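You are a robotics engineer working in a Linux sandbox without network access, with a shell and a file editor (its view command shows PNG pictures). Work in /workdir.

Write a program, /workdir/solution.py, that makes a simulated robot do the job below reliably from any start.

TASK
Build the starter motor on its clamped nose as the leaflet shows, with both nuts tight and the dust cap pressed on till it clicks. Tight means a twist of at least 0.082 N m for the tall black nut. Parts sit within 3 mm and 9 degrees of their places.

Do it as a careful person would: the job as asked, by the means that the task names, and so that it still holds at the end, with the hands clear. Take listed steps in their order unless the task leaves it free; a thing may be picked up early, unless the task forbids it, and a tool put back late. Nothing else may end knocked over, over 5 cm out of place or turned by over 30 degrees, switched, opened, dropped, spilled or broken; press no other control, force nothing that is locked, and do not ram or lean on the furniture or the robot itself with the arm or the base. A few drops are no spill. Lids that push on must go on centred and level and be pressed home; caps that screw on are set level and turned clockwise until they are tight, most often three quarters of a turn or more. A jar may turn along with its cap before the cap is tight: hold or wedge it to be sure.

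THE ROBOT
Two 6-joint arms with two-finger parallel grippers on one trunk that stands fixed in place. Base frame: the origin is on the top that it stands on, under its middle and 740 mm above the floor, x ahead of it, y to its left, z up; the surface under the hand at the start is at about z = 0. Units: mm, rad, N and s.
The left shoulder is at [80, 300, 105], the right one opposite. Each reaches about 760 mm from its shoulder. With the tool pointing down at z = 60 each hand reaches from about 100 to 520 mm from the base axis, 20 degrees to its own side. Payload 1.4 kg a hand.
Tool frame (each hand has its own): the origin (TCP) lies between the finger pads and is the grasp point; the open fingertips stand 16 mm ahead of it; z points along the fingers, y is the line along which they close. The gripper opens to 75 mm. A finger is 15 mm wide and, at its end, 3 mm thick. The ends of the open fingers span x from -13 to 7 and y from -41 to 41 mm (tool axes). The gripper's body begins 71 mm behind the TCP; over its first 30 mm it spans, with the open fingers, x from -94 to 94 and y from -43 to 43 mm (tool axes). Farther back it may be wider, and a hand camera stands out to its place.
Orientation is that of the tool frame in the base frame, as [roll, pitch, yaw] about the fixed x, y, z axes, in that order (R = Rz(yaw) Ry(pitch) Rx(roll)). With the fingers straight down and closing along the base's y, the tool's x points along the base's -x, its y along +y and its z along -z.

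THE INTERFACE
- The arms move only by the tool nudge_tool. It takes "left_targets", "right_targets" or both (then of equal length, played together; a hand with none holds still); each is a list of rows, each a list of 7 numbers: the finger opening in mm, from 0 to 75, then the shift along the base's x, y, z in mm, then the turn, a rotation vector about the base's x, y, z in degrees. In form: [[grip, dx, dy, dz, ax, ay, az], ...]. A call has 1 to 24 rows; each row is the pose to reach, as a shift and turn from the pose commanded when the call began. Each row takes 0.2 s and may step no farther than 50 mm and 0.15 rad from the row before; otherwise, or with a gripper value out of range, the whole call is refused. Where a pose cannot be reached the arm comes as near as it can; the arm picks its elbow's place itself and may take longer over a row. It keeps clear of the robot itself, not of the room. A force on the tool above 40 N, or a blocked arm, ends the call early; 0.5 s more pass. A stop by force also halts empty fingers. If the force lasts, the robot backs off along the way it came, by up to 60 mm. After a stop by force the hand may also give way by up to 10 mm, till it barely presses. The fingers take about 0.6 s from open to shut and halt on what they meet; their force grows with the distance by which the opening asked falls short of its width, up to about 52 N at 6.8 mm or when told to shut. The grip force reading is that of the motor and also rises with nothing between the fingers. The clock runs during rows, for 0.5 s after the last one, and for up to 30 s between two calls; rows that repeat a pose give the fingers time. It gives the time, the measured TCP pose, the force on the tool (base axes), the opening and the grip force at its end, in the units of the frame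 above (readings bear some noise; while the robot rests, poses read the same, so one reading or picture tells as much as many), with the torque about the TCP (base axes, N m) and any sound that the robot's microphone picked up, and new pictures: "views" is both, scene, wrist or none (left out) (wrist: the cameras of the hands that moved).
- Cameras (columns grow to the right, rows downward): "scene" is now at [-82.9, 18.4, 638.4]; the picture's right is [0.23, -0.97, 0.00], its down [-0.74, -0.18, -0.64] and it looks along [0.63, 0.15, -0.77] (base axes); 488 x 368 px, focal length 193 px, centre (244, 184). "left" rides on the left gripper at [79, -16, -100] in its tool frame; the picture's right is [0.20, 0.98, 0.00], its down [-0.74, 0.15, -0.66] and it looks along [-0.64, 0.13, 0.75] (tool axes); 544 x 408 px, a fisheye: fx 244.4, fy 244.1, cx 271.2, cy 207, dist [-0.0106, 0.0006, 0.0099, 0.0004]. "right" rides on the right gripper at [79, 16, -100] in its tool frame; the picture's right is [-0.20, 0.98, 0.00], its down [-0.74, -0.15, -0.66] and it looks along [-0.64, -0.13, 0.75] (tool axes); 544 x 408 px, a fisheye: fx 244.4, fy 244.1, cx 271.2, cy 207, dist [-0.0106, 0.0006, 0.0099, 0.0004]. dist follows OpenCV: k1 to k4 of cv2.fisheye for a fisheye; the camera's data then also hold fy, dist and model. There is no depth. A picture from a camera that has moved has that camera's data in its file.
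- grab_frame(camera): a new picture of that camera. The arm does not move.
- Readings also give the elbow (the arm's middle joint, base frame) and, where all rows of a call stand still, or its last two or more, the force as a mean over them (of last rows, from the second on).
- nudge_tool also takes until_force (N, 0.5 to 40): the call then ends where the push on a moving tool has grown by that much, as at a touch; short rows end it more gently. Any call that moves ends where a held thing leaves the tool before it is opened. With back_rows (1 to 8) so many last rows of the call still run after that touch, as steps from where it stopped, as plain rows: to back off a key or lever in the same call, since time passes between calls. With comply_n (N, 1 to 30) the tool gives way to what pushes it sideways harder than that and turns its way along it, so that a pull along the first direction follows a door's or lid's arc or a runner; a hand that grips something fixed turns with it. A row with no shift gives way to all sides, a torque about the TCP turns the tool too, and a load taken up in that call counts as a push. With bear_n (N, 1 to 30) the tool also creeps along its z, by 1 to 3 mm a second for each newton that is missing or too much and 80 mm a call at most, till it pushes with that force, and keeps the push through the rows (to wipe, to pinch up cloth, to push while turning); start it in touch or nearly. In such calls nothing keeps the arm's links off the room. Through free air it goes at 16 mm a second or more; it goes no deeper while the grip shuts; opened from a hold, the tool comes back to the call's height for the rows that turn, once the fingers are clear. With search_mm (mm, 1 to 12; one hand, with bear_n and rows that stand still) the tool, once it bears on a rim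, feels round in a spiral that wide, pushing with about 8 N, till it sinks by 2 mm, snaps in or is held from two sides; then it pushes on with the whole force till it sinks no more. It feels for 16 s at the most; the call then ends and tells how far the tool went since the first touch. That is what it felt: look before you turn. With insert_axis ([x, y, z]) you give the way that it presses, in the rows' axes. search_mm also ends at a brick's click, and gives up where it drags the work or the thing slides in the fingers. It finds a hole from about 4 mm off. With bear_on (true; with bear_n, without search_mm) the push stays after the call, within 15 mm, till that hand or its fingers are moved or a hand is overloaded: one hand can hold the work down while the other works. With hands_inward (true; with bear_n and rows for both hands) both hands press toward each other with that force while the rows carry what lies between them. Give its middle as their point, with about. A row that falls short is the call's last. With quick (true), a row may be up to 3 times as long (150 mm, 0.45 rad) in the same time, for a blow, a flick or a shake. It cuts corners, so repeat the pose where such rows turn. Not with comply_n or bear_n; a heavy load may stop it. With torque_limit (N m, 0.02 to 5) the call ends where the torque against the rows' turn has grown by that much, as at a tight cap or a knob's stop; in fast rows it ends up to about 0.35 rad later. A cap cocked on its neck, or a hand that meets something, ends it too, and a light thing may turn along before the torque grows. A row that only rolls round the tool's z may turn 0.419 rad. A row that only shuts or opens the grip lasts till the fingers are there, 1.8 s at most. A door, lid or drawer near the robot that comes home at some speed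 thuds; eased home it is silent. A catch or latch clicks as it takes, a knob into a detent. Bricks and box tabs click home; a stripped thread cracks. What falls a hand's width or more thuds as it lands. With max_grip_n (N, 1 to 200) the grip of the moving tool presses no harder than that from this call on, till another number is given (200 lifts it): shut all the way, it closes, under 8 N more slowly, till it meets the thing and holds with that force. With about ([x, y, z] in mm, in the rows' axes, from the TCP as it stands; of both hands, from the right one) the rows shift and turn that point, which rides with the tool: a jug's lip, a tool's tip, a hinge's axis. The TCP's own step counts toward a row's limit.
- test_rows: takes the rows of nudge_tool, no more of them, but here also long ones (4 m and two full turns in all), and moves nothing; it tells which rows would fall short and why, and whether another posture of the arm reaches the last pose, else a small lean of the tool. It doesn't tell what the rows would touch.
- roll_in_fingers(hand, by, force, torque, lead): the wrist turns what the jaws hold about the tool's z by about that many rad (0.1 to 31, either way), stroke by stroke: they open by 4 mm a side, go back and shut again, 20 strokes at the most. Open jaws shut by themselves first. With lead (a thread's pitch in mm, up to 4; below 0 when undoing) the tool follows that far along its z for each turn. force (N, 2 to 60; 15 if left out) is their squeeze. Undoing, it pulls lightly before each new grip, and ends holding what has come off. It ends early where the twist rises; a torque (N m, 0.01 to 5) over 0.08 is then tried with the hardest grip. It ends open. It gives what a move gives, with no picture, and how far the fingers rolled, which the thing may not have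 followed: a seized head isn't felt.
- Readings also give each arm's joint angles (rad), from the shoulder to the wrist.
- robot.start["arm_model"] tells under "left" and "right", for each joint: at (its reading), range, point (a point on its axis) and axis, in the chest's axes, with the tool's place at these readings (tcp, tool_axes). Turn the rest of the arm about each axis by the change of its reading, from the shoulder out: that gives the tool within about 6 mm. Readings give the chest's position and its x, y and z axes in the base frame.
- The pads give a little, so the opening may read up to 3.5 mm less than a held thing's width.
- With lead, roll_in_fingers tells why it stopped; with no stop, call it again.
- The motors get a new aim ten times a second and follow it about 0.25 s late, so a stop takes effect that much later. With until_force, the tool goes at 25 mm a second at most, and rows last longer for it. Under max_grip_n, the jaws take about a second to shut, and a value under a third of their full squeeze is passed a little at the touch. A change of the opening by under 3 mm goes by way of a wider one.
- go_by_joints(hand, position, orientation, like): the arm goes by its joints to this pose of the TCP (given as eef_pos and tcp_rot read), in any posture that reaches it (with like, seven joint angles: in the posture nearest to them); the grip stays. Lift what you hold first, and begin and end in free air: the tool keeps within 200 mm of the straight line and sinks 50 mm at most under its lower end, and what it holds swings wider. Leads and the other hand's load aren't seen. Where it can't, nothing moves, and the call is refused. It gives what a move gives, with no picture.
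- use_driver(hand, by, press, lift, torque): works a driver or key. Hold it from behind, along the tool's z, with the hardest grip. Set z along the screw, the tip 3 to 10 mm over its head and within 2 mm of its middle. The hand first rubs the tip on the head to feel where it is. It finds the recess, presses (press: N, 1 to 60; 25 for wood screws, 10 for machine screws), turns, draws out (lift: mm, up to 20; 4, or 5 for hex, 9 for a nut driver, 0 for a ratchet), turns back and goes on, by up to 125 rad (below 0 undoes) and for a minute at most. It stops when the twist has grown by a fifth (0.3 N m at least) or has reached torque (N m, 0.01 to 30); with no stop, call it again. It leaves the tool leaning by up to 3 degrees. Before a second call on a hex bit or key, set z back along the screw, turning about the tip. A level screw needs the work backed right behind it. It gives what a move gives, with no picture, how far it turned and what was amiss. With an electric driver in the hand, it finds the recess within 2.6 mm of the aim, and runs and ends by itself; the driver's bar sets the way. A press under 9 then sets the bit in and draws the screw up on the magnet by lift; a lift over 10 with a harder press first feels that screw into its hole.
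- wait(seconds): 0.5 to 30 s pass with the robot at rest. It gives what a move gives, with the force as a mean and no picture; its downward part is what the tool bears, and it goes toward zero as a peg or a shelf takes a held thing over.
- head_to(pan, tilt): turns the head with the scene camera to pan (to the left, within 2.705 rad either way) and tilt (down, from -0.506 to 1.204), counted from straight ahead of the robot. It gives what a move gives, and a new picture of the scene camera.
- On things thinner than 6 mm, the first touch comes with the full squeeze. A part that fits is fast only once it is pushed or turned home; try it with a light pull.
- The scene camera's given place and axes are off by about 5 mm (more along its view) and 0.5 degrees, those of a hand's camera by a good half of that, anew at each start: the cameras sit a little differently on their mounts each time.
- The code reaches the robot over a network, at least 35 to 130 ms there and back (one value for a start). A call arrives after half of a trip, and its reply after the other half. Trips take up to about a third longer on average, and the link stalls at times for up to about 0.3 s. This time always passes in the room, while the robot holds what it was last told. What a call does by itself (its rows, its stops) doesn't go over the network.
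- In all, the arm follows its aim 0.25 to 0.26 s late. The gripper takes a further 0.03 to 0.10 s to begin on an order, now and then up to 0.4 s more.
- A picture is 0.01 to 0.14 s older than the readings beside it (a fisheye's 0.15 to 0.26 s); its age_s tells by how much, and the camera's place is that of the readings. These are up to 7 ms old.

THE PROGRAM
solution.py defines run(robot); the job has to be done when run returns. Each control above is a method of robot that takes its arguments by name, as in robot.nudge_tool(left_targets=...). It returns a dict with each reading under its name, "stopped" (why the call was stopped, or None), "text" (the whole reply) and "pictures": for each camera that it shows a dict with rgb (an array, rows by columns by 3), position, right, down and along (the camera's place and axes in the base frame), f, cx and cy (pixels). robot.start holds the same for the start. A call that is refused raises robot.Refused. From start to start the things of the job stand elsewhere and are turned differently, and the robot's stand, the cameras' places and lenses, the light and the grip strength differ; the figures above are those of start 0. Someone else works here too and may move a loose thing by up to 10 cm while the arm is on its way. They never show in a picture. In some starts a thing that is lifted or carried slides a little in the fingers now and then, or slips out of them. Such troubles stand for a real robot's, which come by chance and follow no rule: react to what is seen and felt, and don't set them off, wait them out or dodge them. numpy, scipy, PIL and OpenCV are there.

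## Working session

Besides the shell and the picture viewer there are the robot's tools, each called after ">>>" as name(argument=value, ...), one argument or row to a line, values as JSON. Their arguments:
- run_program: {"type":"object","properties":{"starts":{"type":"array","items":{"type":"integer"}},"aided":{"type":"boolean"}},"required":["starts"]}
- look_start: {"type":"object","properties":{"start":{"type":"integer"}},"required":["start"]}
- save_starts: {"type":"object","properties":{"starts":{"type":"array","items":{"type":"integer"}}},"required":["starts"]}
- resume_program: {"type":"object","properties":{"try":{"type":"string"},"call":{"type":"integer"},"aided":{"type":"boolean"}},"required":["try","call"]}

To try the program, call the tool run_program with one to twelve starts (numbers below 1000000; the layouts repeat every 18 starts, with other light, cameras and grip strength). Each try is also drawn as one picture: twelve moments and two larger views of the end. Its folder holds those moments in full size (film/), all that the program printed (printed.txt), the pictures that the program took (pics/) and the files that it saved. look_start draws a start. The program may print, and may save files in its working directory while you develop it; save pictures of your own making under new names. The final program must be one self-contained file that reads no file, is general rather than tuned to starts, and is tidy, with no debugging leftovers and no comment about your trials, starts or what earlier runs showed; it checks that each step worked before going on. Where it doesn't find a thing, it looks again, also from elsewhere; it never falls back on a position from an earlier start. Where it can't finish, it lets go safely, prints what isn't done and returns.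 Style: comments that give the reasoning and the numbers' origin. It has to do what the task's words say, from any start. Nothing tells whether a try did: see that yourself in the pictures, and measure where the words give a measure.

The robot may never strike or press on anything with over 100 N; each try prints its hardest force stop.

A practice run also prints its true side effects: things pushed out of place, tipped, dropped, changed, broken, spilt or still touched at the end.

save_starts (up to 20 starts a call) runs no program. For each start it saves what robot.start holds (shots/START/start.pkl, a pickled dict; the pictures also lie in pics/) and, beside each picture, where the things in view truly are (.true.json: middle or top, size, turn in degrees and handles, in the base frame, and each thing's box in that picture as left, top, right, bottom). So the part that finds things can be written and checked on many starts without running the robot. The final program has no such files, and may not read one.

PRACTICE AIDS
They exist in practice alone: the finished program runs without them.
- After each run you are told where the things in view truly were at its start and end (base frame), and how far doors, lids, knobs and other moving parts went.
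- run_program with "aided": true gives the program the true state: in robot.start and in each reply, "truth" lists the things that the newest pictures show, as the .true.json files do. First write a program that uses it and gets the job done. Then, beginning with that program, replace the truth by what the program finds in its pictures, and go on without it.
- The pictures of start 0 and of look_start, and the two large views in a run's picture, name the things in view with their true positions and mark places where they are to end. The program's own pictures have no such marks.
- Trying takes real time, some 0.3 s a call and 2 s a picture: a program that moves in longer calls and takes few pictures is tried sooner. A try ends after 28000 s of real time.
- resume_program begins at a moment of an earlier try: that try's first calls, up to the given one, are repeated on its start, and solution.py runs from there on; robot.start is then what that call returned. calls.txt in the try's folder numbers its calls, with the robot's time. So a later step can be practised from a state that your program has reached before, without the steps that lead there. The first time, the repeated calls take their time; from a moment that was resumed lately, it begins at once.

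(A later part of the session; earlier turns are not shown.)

```bash
cd /workdir/dev && cat src/a_geometry.py src/b_shapes.py src/c_parts.py
```

```text
"""Builds the starter motor on its clamped nose.

The arms read their own pose only to about a centimetre, while the parts fit with half a
millimetre of play. So the program first calibrates both arms on the mottled bench top and maps
it, and from then on steers by the hand cameras: outline models of the part and of the motor are
fitted to the same picture, and the hand makes good the difference. Touch tells how deep a part
went. Lengths are in mm and angles in rad; a pose is a 4x4 matrix in the frame of the map, whose
plane z = 0 is the bench top.
"""
import itertools
from collections import namedtuple

import cv2
import numpy as np
from scipy.spatial import ConvexHull, KDTree
from scipy.spatial.transform import Rotation

# ---------------------------------------------------------------------------------------------
# Poses
# ---------------------------------------------------------------------------------------------
X, Y, Z = 0, 1, 2
DEG = np.pi / 180


def shift(x=0.0, y=0.0, z=0.0):
    """A translation; arrays give a stack of poses, here and in the functions below."""
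    pose = np.tile(np.eye(4), np.broadcast(x, y, z).shape + (1, 1))
    pose[..., X, 3], pose[..., Y, 3], pose[..., Z, 3] = x, y, z
    return pose


def turn(axis, angle):
    pose = np.tile(np.eye(4), np.shape(angle) + (1, 1))
    i, j = (axis + 1) % 3, (axis + 2) % 3
    pose[..., i, i] = pose[..., j, j] = np.cos(angle)
    pose[..., j, i] = np.sin(angle)
    pose[..., i, j] = -pose[..., j, i]
    return pose


def inverse(pose):
    return np.linalg.inv(pose)


def apply(pose, points):
    return np.asarray(points, float) @ pose[:3, :3].T + pose[:3, 3]


def from_vector(vector):
    """The pose for a shift and a rotation vector."""
    pose = shift(*vector[:3])
    pose[:3, :3] = cv2.Rodrigues(np.array(vector[3:], float))[0]
    return pose


def difference(to, start):
    """Shift and rotation vector, in the map's axes, that lead from one pose to another."""
    rotation = to[..., :3, :3] @ np.swapaxes(start[..., :3, :3], -1, -2)
    return np.concatenate([to[..., :3, 3] - start[..., :3, 3],
                           Rotation.from_matrix(rotation).as_rotvec()], -1)


def moved(pose, step):
    """The reverse of difference()."""
    return about(pose[:3, 3], from_vector(step)) @ pose


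def about(point, move):
    """The same move with its turn taken about a point."""
    return shift(*point) @ move @ shift(*-point)


def length(vectors):
    return np.linalg.norm(vectors, axis=-1)


def unit(vectors):
    return vectors / (length(vectors)[..., None] + 1e-12)


def yaw_of(pose):
    return np.arctan2(pose[Y, X], pose[X, X])


def tilt_of(pose):
    return np.arccos(np.clip(pose[Z, Z], -1, 1))


def hand_pose(heading, lean):
    """Fingers down, their tips swung toward the heading by the lean; the camera trails."""
    return turn(Z, heading) @ turn(Y, np.pi - lean)


# ---------------------------------------------------------------------------------------------
# Kinematics. The lengths and ranges are those of robot.start["arm_model"], restated for the
# arm stretched straight up, so that both arms share them.
# ---------------------------------------------------------------------------------------------
SHOULDER = np.array([60.1, 300.0, 105.0])
AXES = (Z, Y, Y, Y, X, Z)
LINKS = shift([20.2, 0, -60, 0, 0, 44.05], 0, [0, 264, 244.8, 73.9, 0, 166.35])
JOINT_MIN = np.array([-2.583, -1.536, 0.035, -1.536, -1.536, -2.059])
JOINT_MAX = np.array([2.583, 2.059, 3.054, 1.536, 1.536, 2.059])


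def chain(base, joints):
    """The frames at the six joints and, last, that of the tool."""
    frames = [np.broadcast_to(base, joints.shape[:-1] + (4, 4))]
    for i, axis in enumerate(AXES):
        frames.append(frames[-1] @ turn(axis, joints[..., i]) @ LINKS[i])
    return np.stack(frames, -3)


def solve_joints(base, tool):
    """Joint angles for a tool pose, elbow up; NaN beyond the arm's length.

    The last two axes meet in the plane of the arm, which leaves a planar two-link problem."""
    wrist = inverse(base) @ tool @ inverse(LINKS[5])
    swing = np.arctan2(wrist[..., Y, 3], wrist[..., X, 3])
    wrist = inverse(LINKS[0]) @ turn(Z, -swing) @ wrist
    pitch = np.arctan2(wrist[..., X, Z], wrist[..., Z, Z]) % (2 * np.pi)
    out = wrist[..., X, 3] - LINKS[3, Z, 3] * np.sin(pitch)
    up = wrist[..., Z, 3] - LINKS[3, Z, 3] * np.cos(pitch)
    upper, fore = length(LINKS[1:3, :3, 3])
    with np.errstate(invalid="ignore"):
        bend = np.arccos((out ** 2 + up ** 2 - upper ** 2 - fore ** 2) / (2 * upper * fore))
    shoulder = np.arctan2(out, up) - np.arctan2(fore * np.sin(bend), upper + fore * np.cos(bend))
    elbow = bend - np.arctan2(LINKS[2, X, 3], LINKS[2, Z, 3])
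    return np.stack([swing, shoulder, elbow, pitch - shoulder - elbow,
                     -np.arcsin(np.clip(wrist[..., Y, Z], -1, 1)),
                     np.arctan2(wrist[..., Y, X], wrist[..., Y, Y])], -1)


def gravity_torques(joints):
    """N m on each joint, for rough link masses; the calibration scales their effect."""
    frames = chain(np.eye(4), joints)
    at = frames[:, :3, 3]
    centres = np.vstack([(at[:5] + at[1:6]) / 2, apply(frames[6], [-25, 0, -95])])
    weights = np.outer([0, 1.3, 0.9, 0.46, 0.37, 0.8], [0, 0, -9.81e-3])
    return np.array([np.cross(centres[i:] - at[i], weights[i:]).sum(0) @ frames[i, :3, axis]
                     for i, axis in enumerate(AXES)])


class ArmModel:
    """Where an arm truly is, given its readings.

    Its errors: zero offsets of the joints, the seat of the base, the seat of the camera, the
    joints' give per N m, and the slack of the wrist joints, which falls to the loaded side."""
    OFFSET, BASE, MOUNT, GIVE, SLACK = (slice(i, i + 6) for i in range(0, 30, 6))
    USUAL = np.r_[np.zeros(6), 0, 0, 0, 0, -0.015, 0, np.zeros(6),
                  0, 0.0007, 0.0003, 0.0037, 0.002, 0.002, 0, 0, 0, [0.0023] * 3]
    SPREAD = np.r_[0.025, 0.01, 0.01, 0.025, 0.025, 0.025, 2, 2, 2, 0.006, 0.006, 0,
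                   [2.5] * 3, [0.003] * 3, 0, 0.0003, 0.0003, [0.0015] * 3, 0, 0, 0, [0.001] * 3]
    # What no calibration removes: above all the first joint's slack, which gravity doesn't load.
    SCATTER = np.array([0.0022, 0.0008, 0.0008, 0.001, 0.0015, 0.0015])

    def __init__(self, side, mount):
        self.nominal_base = shift(*SHOULDER * (1, 1 if side == "left" else -1, 1))
        self.nominal_mount = mount
        self.errors = self.USUAL.copy()
        self.doubt = np.diag(self.SPREAD)       # columns: the errors' one-sigma directions

    def base(self, errors=None):
        return self.nominal_base @ from_vector((self.errors if errors is None else errors)[self.BASE])

    def mount(self, errors=None):
        return self.nominal_mount @ from_vector((self.errors if errors is None else errors)[self.MOUNT])

    def bend(self, torques, errors):
        return (errors[self.OFFSET] + errors[self.GIVE] * torques
                + errors[self.SLACK] * np.tanh(torques / 0.1))

    def true_joints(self, read):
        return read + self.bend(gravity_torques(read), self.errors)

    def read_joints(self, true):
        guess = true - self.errors[self.OFFSET]
        return true - self.bend(gravity_torques(guess), self.errors)

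    def camera(self, read, scatter=0.0):
        return chain(self.base(), self.true_joints(read) + scatter)[6] @ self.mount()

    def camera_doubt(self, read):
        """How the camera moves for one sigma of each doubt, and then of each joint's scatter."""
        small = 1e-3
        torques = gravity_torques(read)
        trials = self.errors + small * np.vstack([self.doubt.T, np.zeros((6, len(self.errors)))])
        joints = np.array([read + self.bend(torques, errors) for errors in trials])
        joints[-6:] += small * np.diag(self.SCATTER)
        tools = chain(np.array([self.base(errors) for errors in trials]), joints)[:, 6]
        cameras = tools @ np.array([self.mount(errors) for errors in trials])
        return difference(cameras, self.camera(read)).T / small


class Lens:
    """OpenCV's fisheye model."""

    def __init__(self, picture):
        self.focal = np.array([picture["f"], picture["fy"]])
        self.centre = np.array([picture["cx"], picture["cy"]])
        self.stretch = np.r_[picture["dist"][::-1], 1]

    def project(self, points):
        radius = np.hypot(points[..., X], points[..., Y]) + 1e-9
        angle = np.arctan2(radius, points[..., Z])
        scale = angle * np.polyval(self.stretch, angle ** 2) / radius
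        return points[..., :2] * scale[..., None] * self.focal + self.centre

    def rays(self, pixels):
        flat = (pixels - self.centre) / self.focal
        angle = radius = length(flat)
        for _ in range(6):
            angle = radius / np.polyval(self.stretch, angle ** 2)
        return np.concatenate([unit(flat) * np.sin(angle)[..., None], np.cos(angle)[..., None]], -1)


# ---------------------------------------------------------------------------------------------
# Shapes
# ---------------------------------------------------------------------------------------------
class Solid:
    """A convex body."""

    def __init__(self, corners):
        self.corners = np.array(corners, float)
        planes = np.unique(ConvexHull(self.corners).equations.round(5), axis=0)
        self.normals, self.offsets = planes[:, :3].T, planes[:, 3]
        self.low, self.high = self.corners.min(0), self.corners.max(0)

    def distance(self, points):
        """Never more than the true distance; negative inside."""
        return (points @ self.normals + self.offsets).max(-1)

    def crossing(self, points, eye):
        """At which fractions of their way the lines from the points to the eye enter and leave."""
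        rate = (eye - points) @ self.normals + 1e-9
        at = -(points @ self.normals + self.offsets + 0.03) / rate
        return np.where(rate < 0, at, 0).max(1).clip(0), np.where(rate > 0, at, 1).min(1)

    def hides(self, points, eye):
        return np.less(*self.crossing(points, eye))


def block(xs, ys, zs):
    return list(itertools.product(xs, ys, zs))


def outline(circles, count):
    """Corners of the convex line round some circles (x, y, radius), counter-clockwise."""
    circles = np.array(circles, float)
    angles = (np.arange(count) + 0.01) * 2 * np.pi / count
    outward = np.c_[np.cos(angles), np.sin(angles)]
    touched = circles[(outward @ circles[:, :2].T + circles[:, 2]).argmax(1)]
    corners = touched[:, :2] + touched[:, 2:] * outward
    return corners[length(corners - np.roll(corners, 1, 0)) > 1e-6]


def along_outline(circles, spacing, z):
    """Evenly spaced points on that line at the height z, and its directions there."""
    corners = outline(circles, 120)
    corners = np.c_[corners, np.full(len(corners), z)]
    sides = np.roll(corners, -1, 0) - corners
    run = np.r_[0, np.cumsum(length(sides))]
    count = max(6, round(run[-1] / spacing))
    places = (np.arange(count) + 0.5) * run[-1] / count
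    side = np.searchsorted(run, places) - 1
    return corners[side] + unit(sides[side]) * (places - run[side])[:, None], unit(sides[side])


class Prism(Solid):
    """An upright prism round some circles, with round holes. A bare number stands for a circle
    about the axis; marks are the radii of rings that show on its top."""

    def __init__(self, circles, bottom, top, holes=(), marks=(), show_foot=True, show_rim=True, spacing=None):
        self.circles = np.array([(0, 0, circles)] if np.isscalar(circles) else circles, float)
        self.holes = [(0, 0, hole) if np.isscalar(hole) else hole for hole in holes]
        self.bottom, self.top, self.show_rim = bottom, top, show_rim
        self.rim = outline(self.circles, 120)
        super().__init__([(*corner, z) for corner in outline(self.circles, 24) for z in (bottom, top)])
        self.spacing = spacing or np.clip(length(self.high - self.low) / 35, 0.8, 3)
        self.width = np.ptp(self.corners @ self.normals[:, abs(self.normals[Z]) < 0.5], axis=0).min()
        lines = [(self.circles, top, 1, 1), (self.circles, bottom, 1, -1)][:show_rim * (1 + show_foot)]
        lines += [([hole], z, -1, up) for hole in self.holes for z, up in ((top, 1), (bottom, -1))]
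        lines += [([(0, 0, mark)], top, 0, 1) for mark in marks]
        rows = [np.zeros((0, 10))]
        for line, z, outward, up in lines:
            points, directions = along_outline(line, self.spacing, z)
            rows.append(np.c_[points, directions, outward * np.cross(directions, [0, 0, 1]),
                              np.full(len(points), up)])
        self.points, self.directions, self.wall_normals, self.up = np.split(np.vstack(rows), [3, 6, 9], 1)

    def hides(self, points, eye):
        crossings = self.crossing(points, eye)
        hidden = np.less(*crossings)
        ends = np.array([points + (eye - points) * at[:, None] for at in crossings])
        for *centre, radius in self.holes:
            hidden &= length(ends[..., :2] - centre).max(0) > radius + 0.03
        return hidden

    def edges(self, eye):
        """Points on its edges and contour as seen from the eye, and the lines' directions."""
        if length(eye) > 150 * self.width:          # under two pixels wide
            return np.zeros((2, 0, 3))
        sight = eye - self.points
        # Where a wall looks thinner than about four pixels, its crease blurs into the contour.
        crease = ((sight * self.wall_normals).sum(1) > 0) & (sight[:, Z] * self.up[:, 0] > 0)
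        thin = (self.top - self.bottom) * (sight * self.wall_normals).sum(1) < 0.015 * length(sight) ** 2
        uprights = self.rim
        if self.circles[0, 2] > 0:
            spokes = self.rim - eye[:2]
            ahead = spokes.mean(0)
            bearing = np.arctan2(spokes @ (-ahead[Y], ahead[X]), spokes @ ahead)
            uprights = self.rim[[bearing.argmin(), bearing.argmax()]]
        heights = np.arange(self.bottom + 1, self.top - 0.9, self.spacing) if self.show_rim else []
        walls = np.c_[np.repeat(uprights, len(heights), 0), np.tile(heights, len(uprights))]
        keep = ~(crease & thin)
        return (np.vstack([self.points[keep], walls]),
                np.vstack([self.directions[keep], np.tile([0, 0, 1.0], (len(walls), 1))]))

    def skin(self):
        """Points on its wall, some 5 mm apart, to keep the hand away from."""
        heights = np.linspace(self.top, self.bottom, 1 + int((self.top - self.bottom + 2) / 6))
        return np.vstack([along_outline(self.circles, 5, z)[0] for z in heights])


STUD = 36.0     # from the motor's axis to either stud, along the x of the nose


def at_studs(radius):
    return [(STUD, 0, radius), (-STUD, 0, radius)]


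def flange(radius, ear):
    return [(0, 0, radius)] + at_studs(ear)


def rectangle(xs, ys, angle=0.0):
    return apply(turn(Z, angle), block(xs, ys, [0]))


def hand_solids(gap, mount):
    """The fingers, the gripper's body, its motor and the camera on its stalk, in tool axes."""
    finger = np.array(block((-6, 6), (0, 2.5), [16]) + block([7], (0, 25), [-57])
                      + block([-83], (0, 12), [-60]) + block((-83, 7), (0, 6), [-70])) + (0, gap / 2, 0)
    motor = [(*corner, z) for corner in outline([(-44, 0, 34)], 8) for z in (-90, -200)]
    camera = [*apply(mount, block((-10, 10), (-10, 10), (-22, -1))), *block([-20], (-8, 8), (-135, -115))]
    return [Solid(finger), Solid(finger * (1, -1, 1)), Solid(block((-94, 8), (-44, 44), (-92, -67))),
            Solid(motor), Solid(camera)]


# ---------------------------------------------------------------------------------------------
# The parts. Sizes and colours were measured in close pictures. Each stands on z = 0 the way up
# that it goes in.
# ---------------------------------------------------------------------------------------------
class Kind:
    """What a part looks like.

    paint:    the ranges of lightness, warmth and greenness (see TONES) of its telling colour
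    share:    how much of the part shows that colour, at the least
    level:    the height at which the colour lies, if not half way up
    symmetry: how often it repeats round its axis; 0 if it is round
    rack:     what it is laid out on, and how high"""

    def __init__(self, name, prisms, paint=None, share=0.65, level=None, symmetry=0, rack=None):
        self.name, self.prisms, self.share, self.symmetry, self.rack = name, prisms, share, symmetry, rack
        self.paint = paint
        corners = np.vstack([prism.corners for prism in prisms])
        self.hull = corners[ConvexHull(corners).vertices]
        self.height = corners[:, Z].max()
        self.radius = length(corners[:, :2]).max()
        self.middle = np.array([0, 0, self.height / 2])
        self.mark = self.middle if level is None else np.array([0, 0, level])
        self.size = length(corners - self.middle).max()
        self.skin = np.vstack([prism.skin() for prism in prisms])

    def painted(self, tones):
        low, high = np.transpose(self.paint)
        return cv2.inRange(np.float32(tones), low, high) > 0

    def rests(self):
        """The ways that it can rest on the bench, with its colour over the origin; usual ones first."""
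        poses = [shift(z=self.rack[1])] if self.rack else []
        poses.append(np.eye(4))
        if self.height > 1.5 * self.radius and self is not NOSE:
            for roll in [0] + [np.pi / 2] * (self.symmetry == 2):
                lying = turn(Y, np.pi / 2) @ turn(Z, roll) @ shift(*-self.mark)
                poses.append(shift(z=-apply(lying, self.hull)[:, Z].min()) @ lying)
        return poses


BRUSH_ANGLES = np.array([45, 135, 225, 315]) * DEG
BRUSH_HOLDER = [((12.2, 24.5), (4.45, 5.75)), ((12.2, 24.5), (-5.75, -4.45)), ((23.2, 24.5), (-4.45, 4.45))]
HEXAGON = [(6.9 * np.cos(angle), 6.9 * np.sin(angle), 0) for angle in np.arange(6) * 60 * DEG]

PEG = Kind("peg", [Prism(5.5, 0, 14), Prism(2.5, 14, 17)])
GASKET_REST = Kind("gasket rest", [Prism(rectangle((-46, 46), (-20, 20)), 0, 11)])
HOLDER = Kind("armature holder", [Prism(rectangle((-30, 30), (-30, 30)), 0, 32, [5.1])],
              [(-0.25, 0.4), (0.5, 0.9), (0, 0.1)], level=32, symmetry=4)
NOSE = Kind("nose", [Prism(rectangle((-62, 62), (-45, 45)), 0, 6), Prism(30, 6, 22),
                     Prism(24, 22, 48, [5.1], show_foot=False), Prism(flange(28.6, 8.3), 44, 50, [14]),
                     Prism(19.2, 50, 53, [14]), Prism(15, 48, 53, [13.2], show_rim=False),
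                     *(Prism([stud], 50, 144) for stud in at_studs(2.75))],
            [(-1.3, -0.1), (-0.45, -0.15), (-0.06, 0.01)], share=0.1, level=6, symmetry=2)
LARGE_BEARING = Kind("large black bearing", [Prism(12.85, 0.2, 9.9, [5.4], [7.2, 10.7])],
                     [(-1.4, 0.5), (0.005, 0.09), (-0.035, -0.004)], share=0.45, level=9)
GASKET = Kind("green starter gasket", [Prism(flange(28.1, 7.6), 0, 2, [20.6, *at_studs(3.4)])],
              [(-1, 0.5), (-0.3, 0.4), (0.15, 0.7)], symmetry=2, rack=(GASKET_REST, 11))
ARMATURE = Kind("starter armature", [Prism(4.7, 0, 27), Prism(14, 27, 71, show_rim=False),
                                     Prism(18.7, 35.4, 58.7), Prism(9.9, 72, 86, show_foot=False),
                                     Prism(6, 86, 87, show_foot=False), Prism(3.75, 87, 107, show_foot=False)],
                [(-1.3, 0.6), (0.3, 1.4), (-0.35, -0.1)], share=0.5, level=66)
CAN = Kind("black magnet can", [Prism(27, 0, 50, [20.3])], [(-4, -0.6), (-0.15, 0.1), (-0.08, 0.08)])
PLATE = Kind("brown brush plate", [Prism(flange(28.6, 7.7), 0, 3, [11, *at_studs(3.3)]),
                                   *(Prism(rectangle(*wall, angle), 3, 9, spacing=3)
                                     for angle in BRUSH_ANGLES for wall in BRUSH_HOLDER)],
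             [(-1.2, 0.1), (0.4, 1.1), (-0.12, 0.15)], share=0.5, symmetry=2)
BRUSH = Kind("carbon brush", [Prism(rectangle((-5.9, 5.9), (-3.9, 3.9)), 0, 14.8)],
             [(-1.9, -0.3), (0.075, 0.26), (-0.08, 0)], share=0.45, symmetry=2)
RED_WASHER = Kind("red thrust washer", [Prism(8.9, 0, 2, [4.25])],
                  [(-0.9, 0.3), (0.35, 1), (-0.5, -0.17)], rack=(PEG, 14))
COVER = Kind("alloy end cover", [Prism(28.5, 0, 19, [4.7]), Prism(flange(28.5, 9), 19, 23, [4.7, *at_studs(3.3)]),
                                 Prism(13.5, 23, 26.5, [11.6])],
             [(0.08, 0.9), (0, 0.11), (-0.03, 0.01)], level=23, symmetry=2)
SMALL_BEARING = Kind("small blue bearing", [Prism(10.85, 0.2, 8.9, [4.3], [6.2, 8.65])],
                     [(-0.6, 0.5), (-0.9, -0.1), (-0.16, -0.03)], share=0.4, level=9)
WASHER = Kind("steel stud washer", [Prism(8.35, 0, 2, [3.5])],
              [(0.1, 1), (0, 0.25), (-0.03, 0.02)], share=0.45, rack=(PEG, 14))
NUT = Kind("tall black nut", [Prism(HEXAGON, 0, 11, [3.15])],
           [(-3, -0.5), (-0.16, 0.06), (-0.07, 0.04)], share=0.45, symmetry=6)
CAP = Kind("orange dust cap", [Prism(16.4, 0, 13.5)], [(-1.6, 0.3), (0.95, 2.6), (-0.14, 0.25)])


class Thing:
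    def __init__(self, kind, pose):
        self.kind, self.pose = kind, pose

    @property
    def middle(self):
        return apply(self.pose, self.kind.middle)

    @property
    def lying(self):
        return bool(tilt_of(self.pose) > 0.8)

    @property
    def skin(self):
        return apply(self.pose, self.kind.skin)

    def distance(self, points):
        points = apply(inverse(self.pose), points)
        return np.min([prism.distance(points) for prism in self.kind.prisms], 0)
```

```bash
cd /workdir/dev && cat src/d_views.py src/e_fit.py src/f_find.py
```

```text
# ---------------------------------------------------------------------------------------------
# Pictures, and calibration on the bench top
# ---------------------------------------------------------------------------------------------
MAP_LOW, MAP_HIGH = np.array([-96.0, -720.0]), np.array([768.0, 720.0])    # all within reach
# Lightness, warmth (red over blue) and greenness, from the logarithms of red, green and blue.
# Shading and exposure change only the first; a colour cast adds a constant to the others.
TONES = np.float32([[1 / 3, 1 / 3, 1 / 3], [1, 0, -1], [-0.5, 1, -0.5]])


def map_grid(cell, z=0.0):
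    """The middles of the map's cells, indexed by x, then y."""
    xs, ys = (np.arange(low + cell / 2, high, cell) for low, high in zip(MAP_LOW, MAP_HIGH))
    return np.stack(np.broadcast_arrays(xs[:, None], ys, z), -1)


def blur(image, sigma):
    image = np.asarray(image, np.float32)
    if sigma < 8:
        return cv2.GaussianBlur(image, (0, 0), sigma)
    small = cv2.resize(image, None, fx=0.25, fy=0.25, interpolation=cv2.INTER_AREA)
    return cv2.resize(blur(small, sigma / 4), image.shape[1::-1])


def grown(mask, cells):
    """The mask, grown by so many cells or, below zero, shrunk."""
    disc = cv2.getStructuringElement(cv2.MORPH_ELLIPSE, (2 * abs(cells) + 1,) * 2)
    return (cv2.dilate if cells > 0 else cv2.erode)(mask.astype(np.uint8), disc) > 0


def sample(image, pixels, how=cv2.INTER_LINEAR):
    """The image's values at a 2-D array of pixel positions; zero outside it."""
    return cv2.remap(image, pixels.astype(np.float32), None, how)


def camera_pose(picture):
    pose = shift(*picture["position"])
    axes = np.array([picture[axis] for axis in ("right", "down", "along")]).T
    pose[:3, :3] = Rotation.from_matrix(axes).as_matrix()
    return pose


def edge_field(rgb):
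    """The direction across the picture's edges as (cos, sin) of twice its angle, times up to 100
    for a clear edge. In clutter it averages to nothing."""
    image = blur(rgb, 0.6)
    across, down = (cv2.Sobel(image, -1, *order, scale=1 / 8) for order in ((1, 0), (0, 1)))
    energy = (across ** 2 + down ** 2).sum(2)
    field = np.dstack([(across ** 2 - down ** 2).sum(2), 2 * (across * down).sum(2)])
    return (100 * field / (cv2.dilate(energy, np.ones((3, 3))) + 40)[..., None]).astype(np.int8)


class View:
    """A hand camera's picture and the best estimate of where it was taken."""

    def __init__(self, picture, model, gap):
        self.rgb = np.ascontiguousarray(picture["rgb"])
        self.lens, self.model, self.gap = Lens(picture), model, gap
        self.read = solve_joints(model.nominal_base, camera_pose(picture) @ inverse(model.nominal_mount))
        self.pose = model.camera(self.read)
        self.hand = hand_solids(gap, model.nominal_mount)[:4]
        self.clear = self.clear_pixels(margin=6).astype(np.uint8)
        self.tones = self.bench = None
        self.edges = edge_field(self.rgb)

    @property
    def eye(self):
        return self.pose[:3, 3]

    @property
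    def tool(self):
        return self.pose @ inverse(self.model.mount())

    def project(self, points):
        return self.lens.project(apply(inverse(self.pose), points))

    def clear_pixels(self, margin):
        """The pixels inside the image circle that the hand doesn't cover."""
        step = 4
        rows, columns = self.rgb.shape[:2]
        pixels = np.stack(np.meshgrid(np.arange(1.5, columns, step), np.arange(1.5, rows, step)), -1)
        mount = self.model.mount()
        far = apply(mount, 500 * self.lens.rays(pixels.reshape(-1, 2)))
        covered = np.any([solid.hides(far, mount[:3, 3]) for solid in self.hand], 0)
        covered = covered.reshape(pixels.shape[:2]) | (length(pixels - self.lens.centre) > columns / 2)
        return ~grown(np.kron(covered, np.ones((step, step), bool)), margin)

    def sees(self, points):
        pixels = self.project(points).reshape(1, -1, 2)
        return sample(self.clear, pixels, cv2.INTER_NEAREST).reshape(np.shape(points)[:-1]) > 0

    def raw_tones(self):
        return cv2.transform(np.log(blur(self.rgb, 0.8) + 4), TONES)

    def find_bench(self, tint):
        """Marks the pixels that show bare bench, and restates the tones as against the bench's.

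        The bench's warmth varies by about 0.015; that of the greyest part lies 0.06 above it."""
        tones = self.raw_tones() - np.float32([0, *tint])
        bench = (self.clear > 0) & (abs(tones[..., 1]) < 0.035) & (abs(tones[..., 2]) < 0.02)
        tones[..., 0] -= np.median(tones[bench if bench.sum() > 500 else self.clear > 0, 0])
        bench = grown(bench & (abs(tones[..., 0] + 0.15) < 0.5), -1)[..., None]
        tones -= blur(tones * bench, 20) / (blur(bench[..., 0], 20)[..., None] + 0.01)
        self.tones = tones.astype(np.float16)
        self.bench = (self.clear > 0) & (abs(tones + (0.1, 0, 0)) < (0.35, 0.04, 0.025)).all(2)

    def ground_pixels(self, cell, z=0.0):
        """Where the map's cells show in the picture, and how many mm a pixel spans there."""
        coarse = map_grid(6, z)
        size = ((MAP_HIGH - MAP_LOW)[::-1] / cell).round().astype(int)
        grain = length(coarse - self.eye) ** 2 / max(self.eye[Z] - z, 1) / self.lens.focal[0]
        return (cv2.resize(self.project(coarse).astype(np.float32), size),
                cv2.resize(grain.astype(np.float32), size))

    def texture(self, cell, rough):
        """The bench's mottling seen from straight above, and its sharpness (zero if unseen).

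        A rough match may use the low things on the bench too, which show from farther off."""
        bench = grown(self.bench, -1)
        mask = grown(grown(bench, 24), -24) & self.clear if rough else grown(grown(bench, 3), -6)
        pixels, grain = self.ground_pixels(cell)
        seen = (sample(mask.astype(np.uint8), pixels, cv2.INTER_NEAREST) > 0) & (grain < 1.9 * cell)
        tones = self.tones.astype(np.float32).clip(-0.3, 0.3)
        shade = sample(blur(tones[..., 0] - tones[..., 1], 0.4 * cell / grain.min()), pixels) * seen
        fine, broad = (blur(shade, sigma) / (blur(seen, sigma) + 1e-4) for sigma in (0.9, 4.5))
        return (128 + 900 * (fine - broad) * seen).clip(0, 255).astype(np.uint8), seen / grain


def best_match(image, patch):
    """The offset of the patch from the middle of the image, in cells; None if it isn't there."""
    scores = cv2.matchTemplate(image, patch, cv2.TM_CCOEFF_NORMED)
    i, j = np.unravel_index(scores.argmax(), scores.shape)
    if scores[i, j] < 0.62 or min(i, j) == 0 or max(i, j) == len(scores) - 1:
        return None
    near = scores[i - 1:i + 2, j - 1:j + 2].astype(float)
    twist = (near[0, 0] + near[2, 2] - near[0, 2] - near[2, 0]) / 4
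    curvature = np.array([[near[:, 1] @ (1, -2, 1), twist], [twist, near[1] @ (1, -2, 1)]])
    if np.linalg.det(curvature) < 0.05 * np.trace(curvature) ** 2 + 1e-9:       # a mere line
        return None
    slope = np.array([near[2, 1] - near[0, 1], near[1, 2] - near[1, 0]]) / 2
    return np.array([i, j]) - len(scores) // 2 - np.linalg.solve(curvature, slope)


def match_textures(views, cell, search):
    """Spots of the bench seen in two views: the two views' numbers and the rays to each spot."""
    half, reach = 13, round(search / cell)
    spots = np.argwhere(np.ones(map_grid(cell * half).shape[:2])) * half
    images, sharpness = [], []
    for view in views:
        image, sharp = view.texture(cell, rough=search > 20)
        whole = cv2.blur(np.float32(sharp > 0), (2 * half + 1,) * 2) > 0.85
        images.append(np.pad(image, half + reach, constant_values=128))
        sharpness.append((sharp * whole)[spots[:, 0], spots[:, 1]])
    pairs, cells = [], []
    for spot, sharp in zip(spots, np.transpose(sharpness)):
        first, *others = np.argsort(-sharp)[:max(1, np.count_nonzero(sharp))]
        window = tuple(slice(start, start + 2 * (half + reach) + 1) for start in spot)
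        for other in others:
            offset = best_match(images[other][window], images[first][window][reach:-reach, reach:-reach])
            if offset is not None:
                pairs.append((first, other))
                cells.append((spot, spot + offset))
    pairs = np.array(pairs, int).reshape(-1, 2)
    ground = np.pad(MAP_LOW + (np.reshape(cells, (-1, 2, 2)) + 0.5) * cell, ((0, 0), (0, 0), (0, 1)))
    poses = np.array([view.pose for view in views])[pairs]
    return pairs, np.einsum("nkji,nkj->nki", poses[..., :3, :3], ground - poses[..., :3, 3])


def calibrate(views, passes):
    """Adjusts the arms' errors and the views' places till they agree on the bench's mottling.

    Each pass gives the size of a cell, how far to search and the error to expect of a match."""
    models = list(dict.fromkeys(view.model for view in views))
    priors = [model.errors for model in models]
    size = len(ArmModel.USUAL)
    shared = np.arange(size * len(models)).reshape(-1, size)
    own = shared.size + np.arange(6 * len(views)).reshape(-1, 6)
    unknowns = np.zeros(shared.size + own.size)
    information = np.eye(len(unknowns))
    effects = np.zeros((len(views), 6, len(unknowns)))
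    for cell, search, error in passes:
        for view, effect, columns in zip(views, effects, own):
            effect[:, np.r_[shared[models.index(view.model)], columns]] = view.model.camera_doubt(view.read)
        pairs, rays = match_textures(views, cell, search)
        if len(pairs) < 6:
            break
        for tolerance in np.geomspace(max(search / 2, error), error, 7):
            poses = np.array([view.pose for view in views])[pairs]
            sight = np.einsum("nkij,nkj->nki", poses[..., :3, :3], rays)
            sight *= -poses[..., Z, 3:] / sight[..., Z:]
            ground = poses[..., :2, 3] + sight[..., :2]
            misses = ground[:, 0] - ground[:, 1]
            slide = np.eye(3)[:2] - sight[..., :2, None] / sight[..., Z:, None] * (0, 0, 1)
            slopes = np.zeros((len(pairs), 2, len(views), 6))
            for end, sign in enumerate((1, -1)):
                slopes[np.arange(len(pairs)), :, pairs[:, end]] = sign * np.concatenate(
                    [slide[:, end], np.cross(sight[:, end, None], slide[:, end])], -1)
            weights = np.repeat(1 / error / (1 + (length(misses) / tolerance) ** 2), 2)
            slopes = slopes.reshape(len(weights), -1) * weights[:, None]
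            effect = effects.reshape(-1, len(unknowns))
            information = np.eye(len(unknowns)) + effect.T @ (slopes.T @ slopes) @ effect
            gradient = unknowns + effect.T @ (slopes.T @ (misses.ravel() * weights))
            unknowns -= np.linalg.solve(information, gradient)
            for model, prior, columns in zip(models, priors, shared):
                model.errors = prior + model.doubt @ unknowns[columns]
            for view, columns in zip(views, own):
                view.pose = view.model.camera(view.read, ArmModel.SCATTER * unknowns[columns])
    for model, columns in zip(models, shared):
        model.doubt = model.doubt @ np.linalg.cholesky(inverse(information)[np.ix_(columns, columns)])


def bench_tint(views):
    """The bench's warmth and greenness in one camera: it fills most of the space before the robot."""
    ground = map_grid(12).reshape(-1, 3)
    ground = ground[(abs(ground[:, :2] - (290, 0)) < (150, 300)).all(1)]
    tones = [sample(view.raw_tones(), view.project(ground)[None])[0, view.sees(ground)] for view in views]
    return np.median(np.vstack(tones), 0)[1:]


# ---------------------------------------------------------------------------------------------
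# Fitting outlines to pictures
# ---------------------------------------------------------------------------------------------
def unhidden(points, eye, solids, pose):
    """Which of the points the eye sees past some solids."""
    points, eye = apply(inverse(pose), points), apply(inverse(pose), eye)
    sight = unit(points - eye)
    seen = np.ones(len(points), bool)
    for solid in solids:
        middle, size = (solid.low + solid.high) / 2, length(solid.high - solid.low) / 2
        near = np.flatnonzero(seen & ((sight @ (middle - eye)) ** 2 > length(middle - eye) ** 2 - size ** 2))
        if len(near):
            seen[near] = ~solid.hides(points[near], eye)
    return seen


def in_sight(view, points, things):
    """Which of the points show in the view, a good millimetre clear of the fingers' outline."""
    pixels = view.project(points)
    seen = (length(pixels - view.lens.centre) < view.rgb.shape[1] / 2 - 8) & (
        abs(pixels[:, Y] - len(view.rgb) / 2) < len(view.rgb) / 2 - 4)
    for side in (-1.2, 1.2):
        seen[seen] = unhidden(points[seen], view.eye, view.hand, view.tool @ shift(0.6, side, 0.6))
    for thing in things:
        seen[seen] = unhidden(points[seen], view.eye, thing.kind.prisms, thing.pose)
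    return seen


def visible_edges(view, things, others):
    points, directions = [], []
    for thing in things:
        for prism in thing.kind.prisms:
            at, along = prism.edges(apply(inverse(thing.pose), view.eye))
            points.append(apply(thing.pose, at))
            directions.append(along @ thing.pose[:3, :3].T)
    points, directions = np.vstack(points), np.vstack(directions)
    seen = in_sight(view, points, [*things, *others])
    return points[seen], directions[seen]


def picture_normals(view, points, directions):
    pixels = view.project(points)
    return pixels, unit(view.project(points + 0.01 * directions) - pixels)[..., ::-1] * (1, -1)


def scan(things, views, shifts, others=()):
    """How well the things' outlines lie on edges (1 at best) for each of these shifts."""
    total, count = np.zeros(len(shifts)), 5
    for view in views:
        points, directions = visible_edges(view, things, others)
        every = 1 + len(points) // 400
        points, directions = points[::every], directions[::every]
        if len(points):
            pixels, normals = picture_normals(view, points, directions)
            across, down = normals.T
            # Lines that fall together in the picture count as one.
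            weights = 1 / KDTree(pixels).query_ball_point(pixels, 2, return_length=True)
            field = sample(np.float32(view.edges), view.project(points + shifts[:, None])) / 100
            total += (field[..., 0] * (across ** 2 - down ** 2) + field[..., 1] * 2 * across * down) @ weights
            count += weights.sum()
    return total / count


def best_pose(kind, poses, views, shifts, others, tolls=0.0):
    """Of these poses under these shifts, the one that scores best after its toll."""
    scores = np.array([scan([Thing(kind, pose)], views, shifts, others) for pose in poses])
    i, j = np.unravel_index((scores - tolls).argmax(), scores.shape)
    return shift(*shifts[j]) @ poses[i]


def score(things, views, others):
    return scan(things, views, np.zeros((1, 3)), others)[0]


def disc(radius, step):
    """A square grid of level shifts within a radius, the nearest first."""
    line = step * np.arange(-int(radius / step), int(radius / step) + 1)
    shifts = np.array(block(line, line, [0.0]))
    return shifts[np.argsort(length(shifts), kind="stable")][:np.sum(length(shifts) <= radius + 1e-6)]


def nearest_edges(image, pixels, normals, window):
    """How far along each normal the most likely edge lies, and its contrast."""
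    steps = np.arange(-window - 1, window + 1.01, 0.5)
    profiles = sample(image, pixels[:, None] + normals[:, None] * steps[:, None], cv2.INTER_CUBIC)
    slopes = length(profiles[:, 2:] - profiles[:, :-2])
    before, here, after = slopes[:, :-2], slopes[:, 1:-1], slopes[:, 2:]
    merit = np.sqrt(here) * (here >= before) * (here >= after) * np.exp(-(steps[2:-2] / window) ** 2)
    best = np.arange(len(pixels)), merit.argmax(1)
    fraction = (before - after)[best] / ((before + after - 2 * here)[best] - 1e-6) / 4
    return steps[2:-2][best[1]] + fraction.clip(-0.5, 0.5), here[best] * (merit[best] > 0)


def fit(things, views, centre, freedom, others=(), start=(0, 0, 0), windows=(3, 2.5, 2, 1.5, 1.5)):
    """The rigid move that lays the things' outlines on the pictures' edges.

    The columns of freedom are the shifts and turns about the centre that count as one sigma.
    The search begins at the shift start."""
    def move_by(step):
        return about(centre, from_vector(step))

    step = np.r_[start, 0, 0, 0]
    begun = [Thing(thing.kind, move_by(step) @ thing.pose) for thing in things]
    outlines = [(view, np.float32(view.rgb), *visible_edges(view, begun, others)) for view in views]
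    for window in windows:
        rows = [np.zeros((0, 8))]
        move = move_by(step) @ shift(*-np.array(start))
        for view, image, points, directions in outlines:
            if len(points):
                points = apply(move, points)
                pixels, normals = picture_normals(view, points, directions @ move[:3, :3].T)
                by_shift = ((view.project(points[:, None] + 0.01 * np.eye(3)) - pixels[:, None])
                            @ normals[..., None])[..., 0] / 0.01
                slopes = np.c_[by_shift, np.cross(points - centre - step[:3], by_shift)]
                offsets, contrast = nearest_edges(image, pixels, normals, window)
                rows.append(np.c_[slopes, offsets + slopes @ step, contrast])
        rows = np.vstack(rows)
        slopes, offsets, contrast = rows[:, :6], rows[:, 6], rows[:, 7]
        for _ in range(3):
            misses = (offsets - slopes @ step) / (0.4 * window)
            weights = contrast / np.hypot(contrast, 15) / (1 + misses ** 2)
            system = slopes @ freedom * weights[:, None]
            step = freedom @ np.linalg.solve(system.T @ system + np.eye(freedom.shape[1]),
                                             system.T @ (offsets * weights))
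    return move_by(step)


def settle(thing, views, radius, others=(), any_turn=False, rise=0.0):
    """Finds a thing that rests on the bench near where it is thought to be; gives its score."""
    nearest = min(length(view.eye - thing.middle) for view in views)
    shifts = disc(radius, nearest / 220)
    upright = tilt_of(thing.pose) < 0.1
    period = 2 * np.pi / max(1, thing.kind.symmetry if upright else 1)
    turnable = thing.kind.symmetry or not upright
    count = int(np.ceil(period * thing.kind.size * 50 / nearest + 2)) if any_turn and turnable else 1
    turns = about(apply(thing.pose, thing.kind.mark), turn(Z, np.arange(count) * period / count))
    thing.pose = best_pose(thing.kind, turns @ thing.pose, views, shifts, others)
    for _ in range(2):
        freedom = np.diag([3, 3, rise, 0, 0, 0.3 * bool(turnable)])
        thing.pose = fit([thing], views, thing.middle, freedom, others, windows=(2.5, 2, 1.5)) @ thing.pose
    return score([thing], views, others)


# ---------------------------------------------------------------------------------------------
# Finding the parts, and whatever else stands on the bench
# ---------------------------------------------------------------------------------------------
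# A part's likeness is mostly 0.35 to 0.75, and down to 0.2 where it is far off or half hidden;
# that of other things is under 0.15. What is only likely is looked at again from close by.
LIKELY, FOUND, CERTAIN = 0.15, 0.2, 0.33


def footprints(things, cell, margin):
    mask = np.zeros(map_grid(cell).shape[:2], np.uint8)
    for thing in things:
        cells = (apply(thing.pose, thing.kind.hull)[:, :2] - MAP_LOW) / cell
        cv2.fillConvexPoly(mask, cv2.convexHull(cells[:, ::-1].astype(np.int32)), 1)
    return grown(mask, int(np.ceil(margin / cell)))


def support(spot, things):
    """The height of what a part at this spot rests on: the nose's foot, the holder or the bench."""
    tops = [thing.kind.prisms[0].top for thing in things
            if thing.kind in (NOSE, HOLDER) and thing.distance([*spot[:2], 1]) < 0]
    return max(tops, default=0)


def paint_share(thing, views, others):
    kind = thing.kind
    inner = apply(thing.pose, 0.75 * kind.skin[::1 + len(kind.skin) // 150] + 0.25 * kind.mark)
    shown = [kind.painted(sample(np.float32(view.tones), view.project(inner)[None]))
             [0, in_sight(view, inner, others)] for view in views]
    shown = np.concatenate(shown)
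    return shown.sum() / (len(shown) + 1)


def likeness(thing, views, radius, others, any_turn, least_paint=0.0):
    """Settles the thing on the pictures and tells how well outline and colour agree with them."""
    outline_score = settle(thing, views, radius, others, any_turn)
    return outline_score * np.clip((paint_share(thing, views, others) / thing.kind.share) ** 2, least_paint, 1)


def colour_spots(kind, views, z, allowed):
    """Where the views agree on a patch of the part's colour and size at this height, best first."""
    cell = 2 if kind.radius < 15 else 6
    votes, weights = 0, 0.05
    for view in views:
        pixels, grain = view.ground_pixels(cell, z)
        weight = sample(view.clear, pixels, cv2.INTER_NEAREST) / grain ** 2
        votes = votes + weight * sample(np.float32(kind.painted(view.tones)), pixels)
        weights = weights + weight
    radius = np.sqrt(ConvexHull(kind.hull[:, :2]).volume / np.pi) / cell
    line = np.arange(-int(1.6 * radius), int(1.6 * radius) + 1)
    out = np.hypot(line, line[:, None]) / radius
    inside, around = out <= 1, (out > 1.15) & (out < 1.6)
    patch = cv2.filter2D(votes / weights, -1, inside / inside.sum() - around / around.sum()) * allowed
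    peaks = np.argwhere((patch == cv2.dilate(patch, np.uint8(inside))) & (patch > 0.25 * kind.share))
    return MAP_LOW + (peaks[np.argsort(-patch[tuple(peaks.T)])] + 0.5) * cell


def find(kind, count, views, known):
    """Up to so many parts of a kind that aren't among the known things."""
    cell = 2 if kind.radius < 15 else 6
    taken = footprints([thing for thing in known if thing.kind.paint and thing.kind not in (NOSE, HOLDER)], cell, 2)
    allowed = ~taken & (length(map_grid(cell) - known[0].middle) < 600 if known else True)
    found = {}
    for rest in kind.rests():
        for spot in colour_spots(kind, views, apply(rest, kind.mark)[Z], allowed)[:count + 5]:
            thing = Thing(kind, shift(*spot, support(spot, known)) @ rest)
            others = [other for other in known if length(other.middle - thing.middle) < 3 * other.kind.size]
            probes = apply(thing.pose, (kind.skin[::1 + len(kind.skin) // 12] + kind.mark) / 2)
            nearest = sorted(views, key=lambda view: length(view.eye - thing.middle))
            clear = list(itertools.islice((view for view in nearest
                                           if in_sight(view, probes, others).mean() > 0.7), 4))
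            merit = likeness(thing, clear, 2 + kind.size / 6, others, any_turn=True) if clear else 0
            rivals = [other for other in found if length(other.middle - thing.middle) < 1.3 * kind.size]
            if merit > max([LIKELY] + [found[other] for other in rivals]):
                found = {thing: merit, **{other: found[other] for other in found if other not in rivals}}
            if sum(merit > CERTAIN for merit in found.values()) >= count:
                return sorted(found, key=found.get)[-count:]
    return sorted(found, key=found.get)[-count:]


def clutter(views, known):
    """Points on whatever else stands on the bench, such as the leaflets, the other kit and the
    arms' posts, and points where it is bare.

    Space is free where views see the bench through it. The wooden racks are low, so above them
    wood counts as bench. Beyond the bench's edge nothing stands."""
    cell = 6
    low = [np.float32(view.bench) for view in views]
    high = [np.float32(view.bench | grown(HOLDER.painted(view.tones), 2)) for view in views]
    points, filled = [], None
    for z in (0, 5, 10, 20, *range(30, 300, 15)):
        free, seen = 0, 0.3
        for view, bench in zip(views, low if z < 10 else high):
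            pixels, grain = view.ground_pixels(cell, z)
            free = free + sample(bench, pixels) / grain
            seen = seen + sample(view.clear, pixels, cv2.INTER_NEAREST) / grain
        if filled is None:
            top = np.zeros(free.shape, np.uint8)
            cv2.fillConvexPoly(top, cv2.convexHull(np.argwhere(grown(free > 0.5 * seen, -2))[:, ::-1]), 1)
            by_robot = length(abs(map_grid(cell)[..., :2]) - SHOULDER[:2]) < 130
            filled = grown(top, -1) & ~footprints(known, cell, 5) & ~by_robot
            bare = map_grid(cell)[grown(free > 0.5 * seen, -2) & grown(top, -12)]
        filled &= grown(grown(free < 0.12 * seen, 1), -1)
        points.append(map_grid(cell, z)[filled & ~grown(filled, -1)])
    posts = [Prism([(*SHOULDER[:2] * (1, side), 40)], 0, 140).skin() for side in (1, -1)]
    return np.vstack(points[1:] + posts), bare
```

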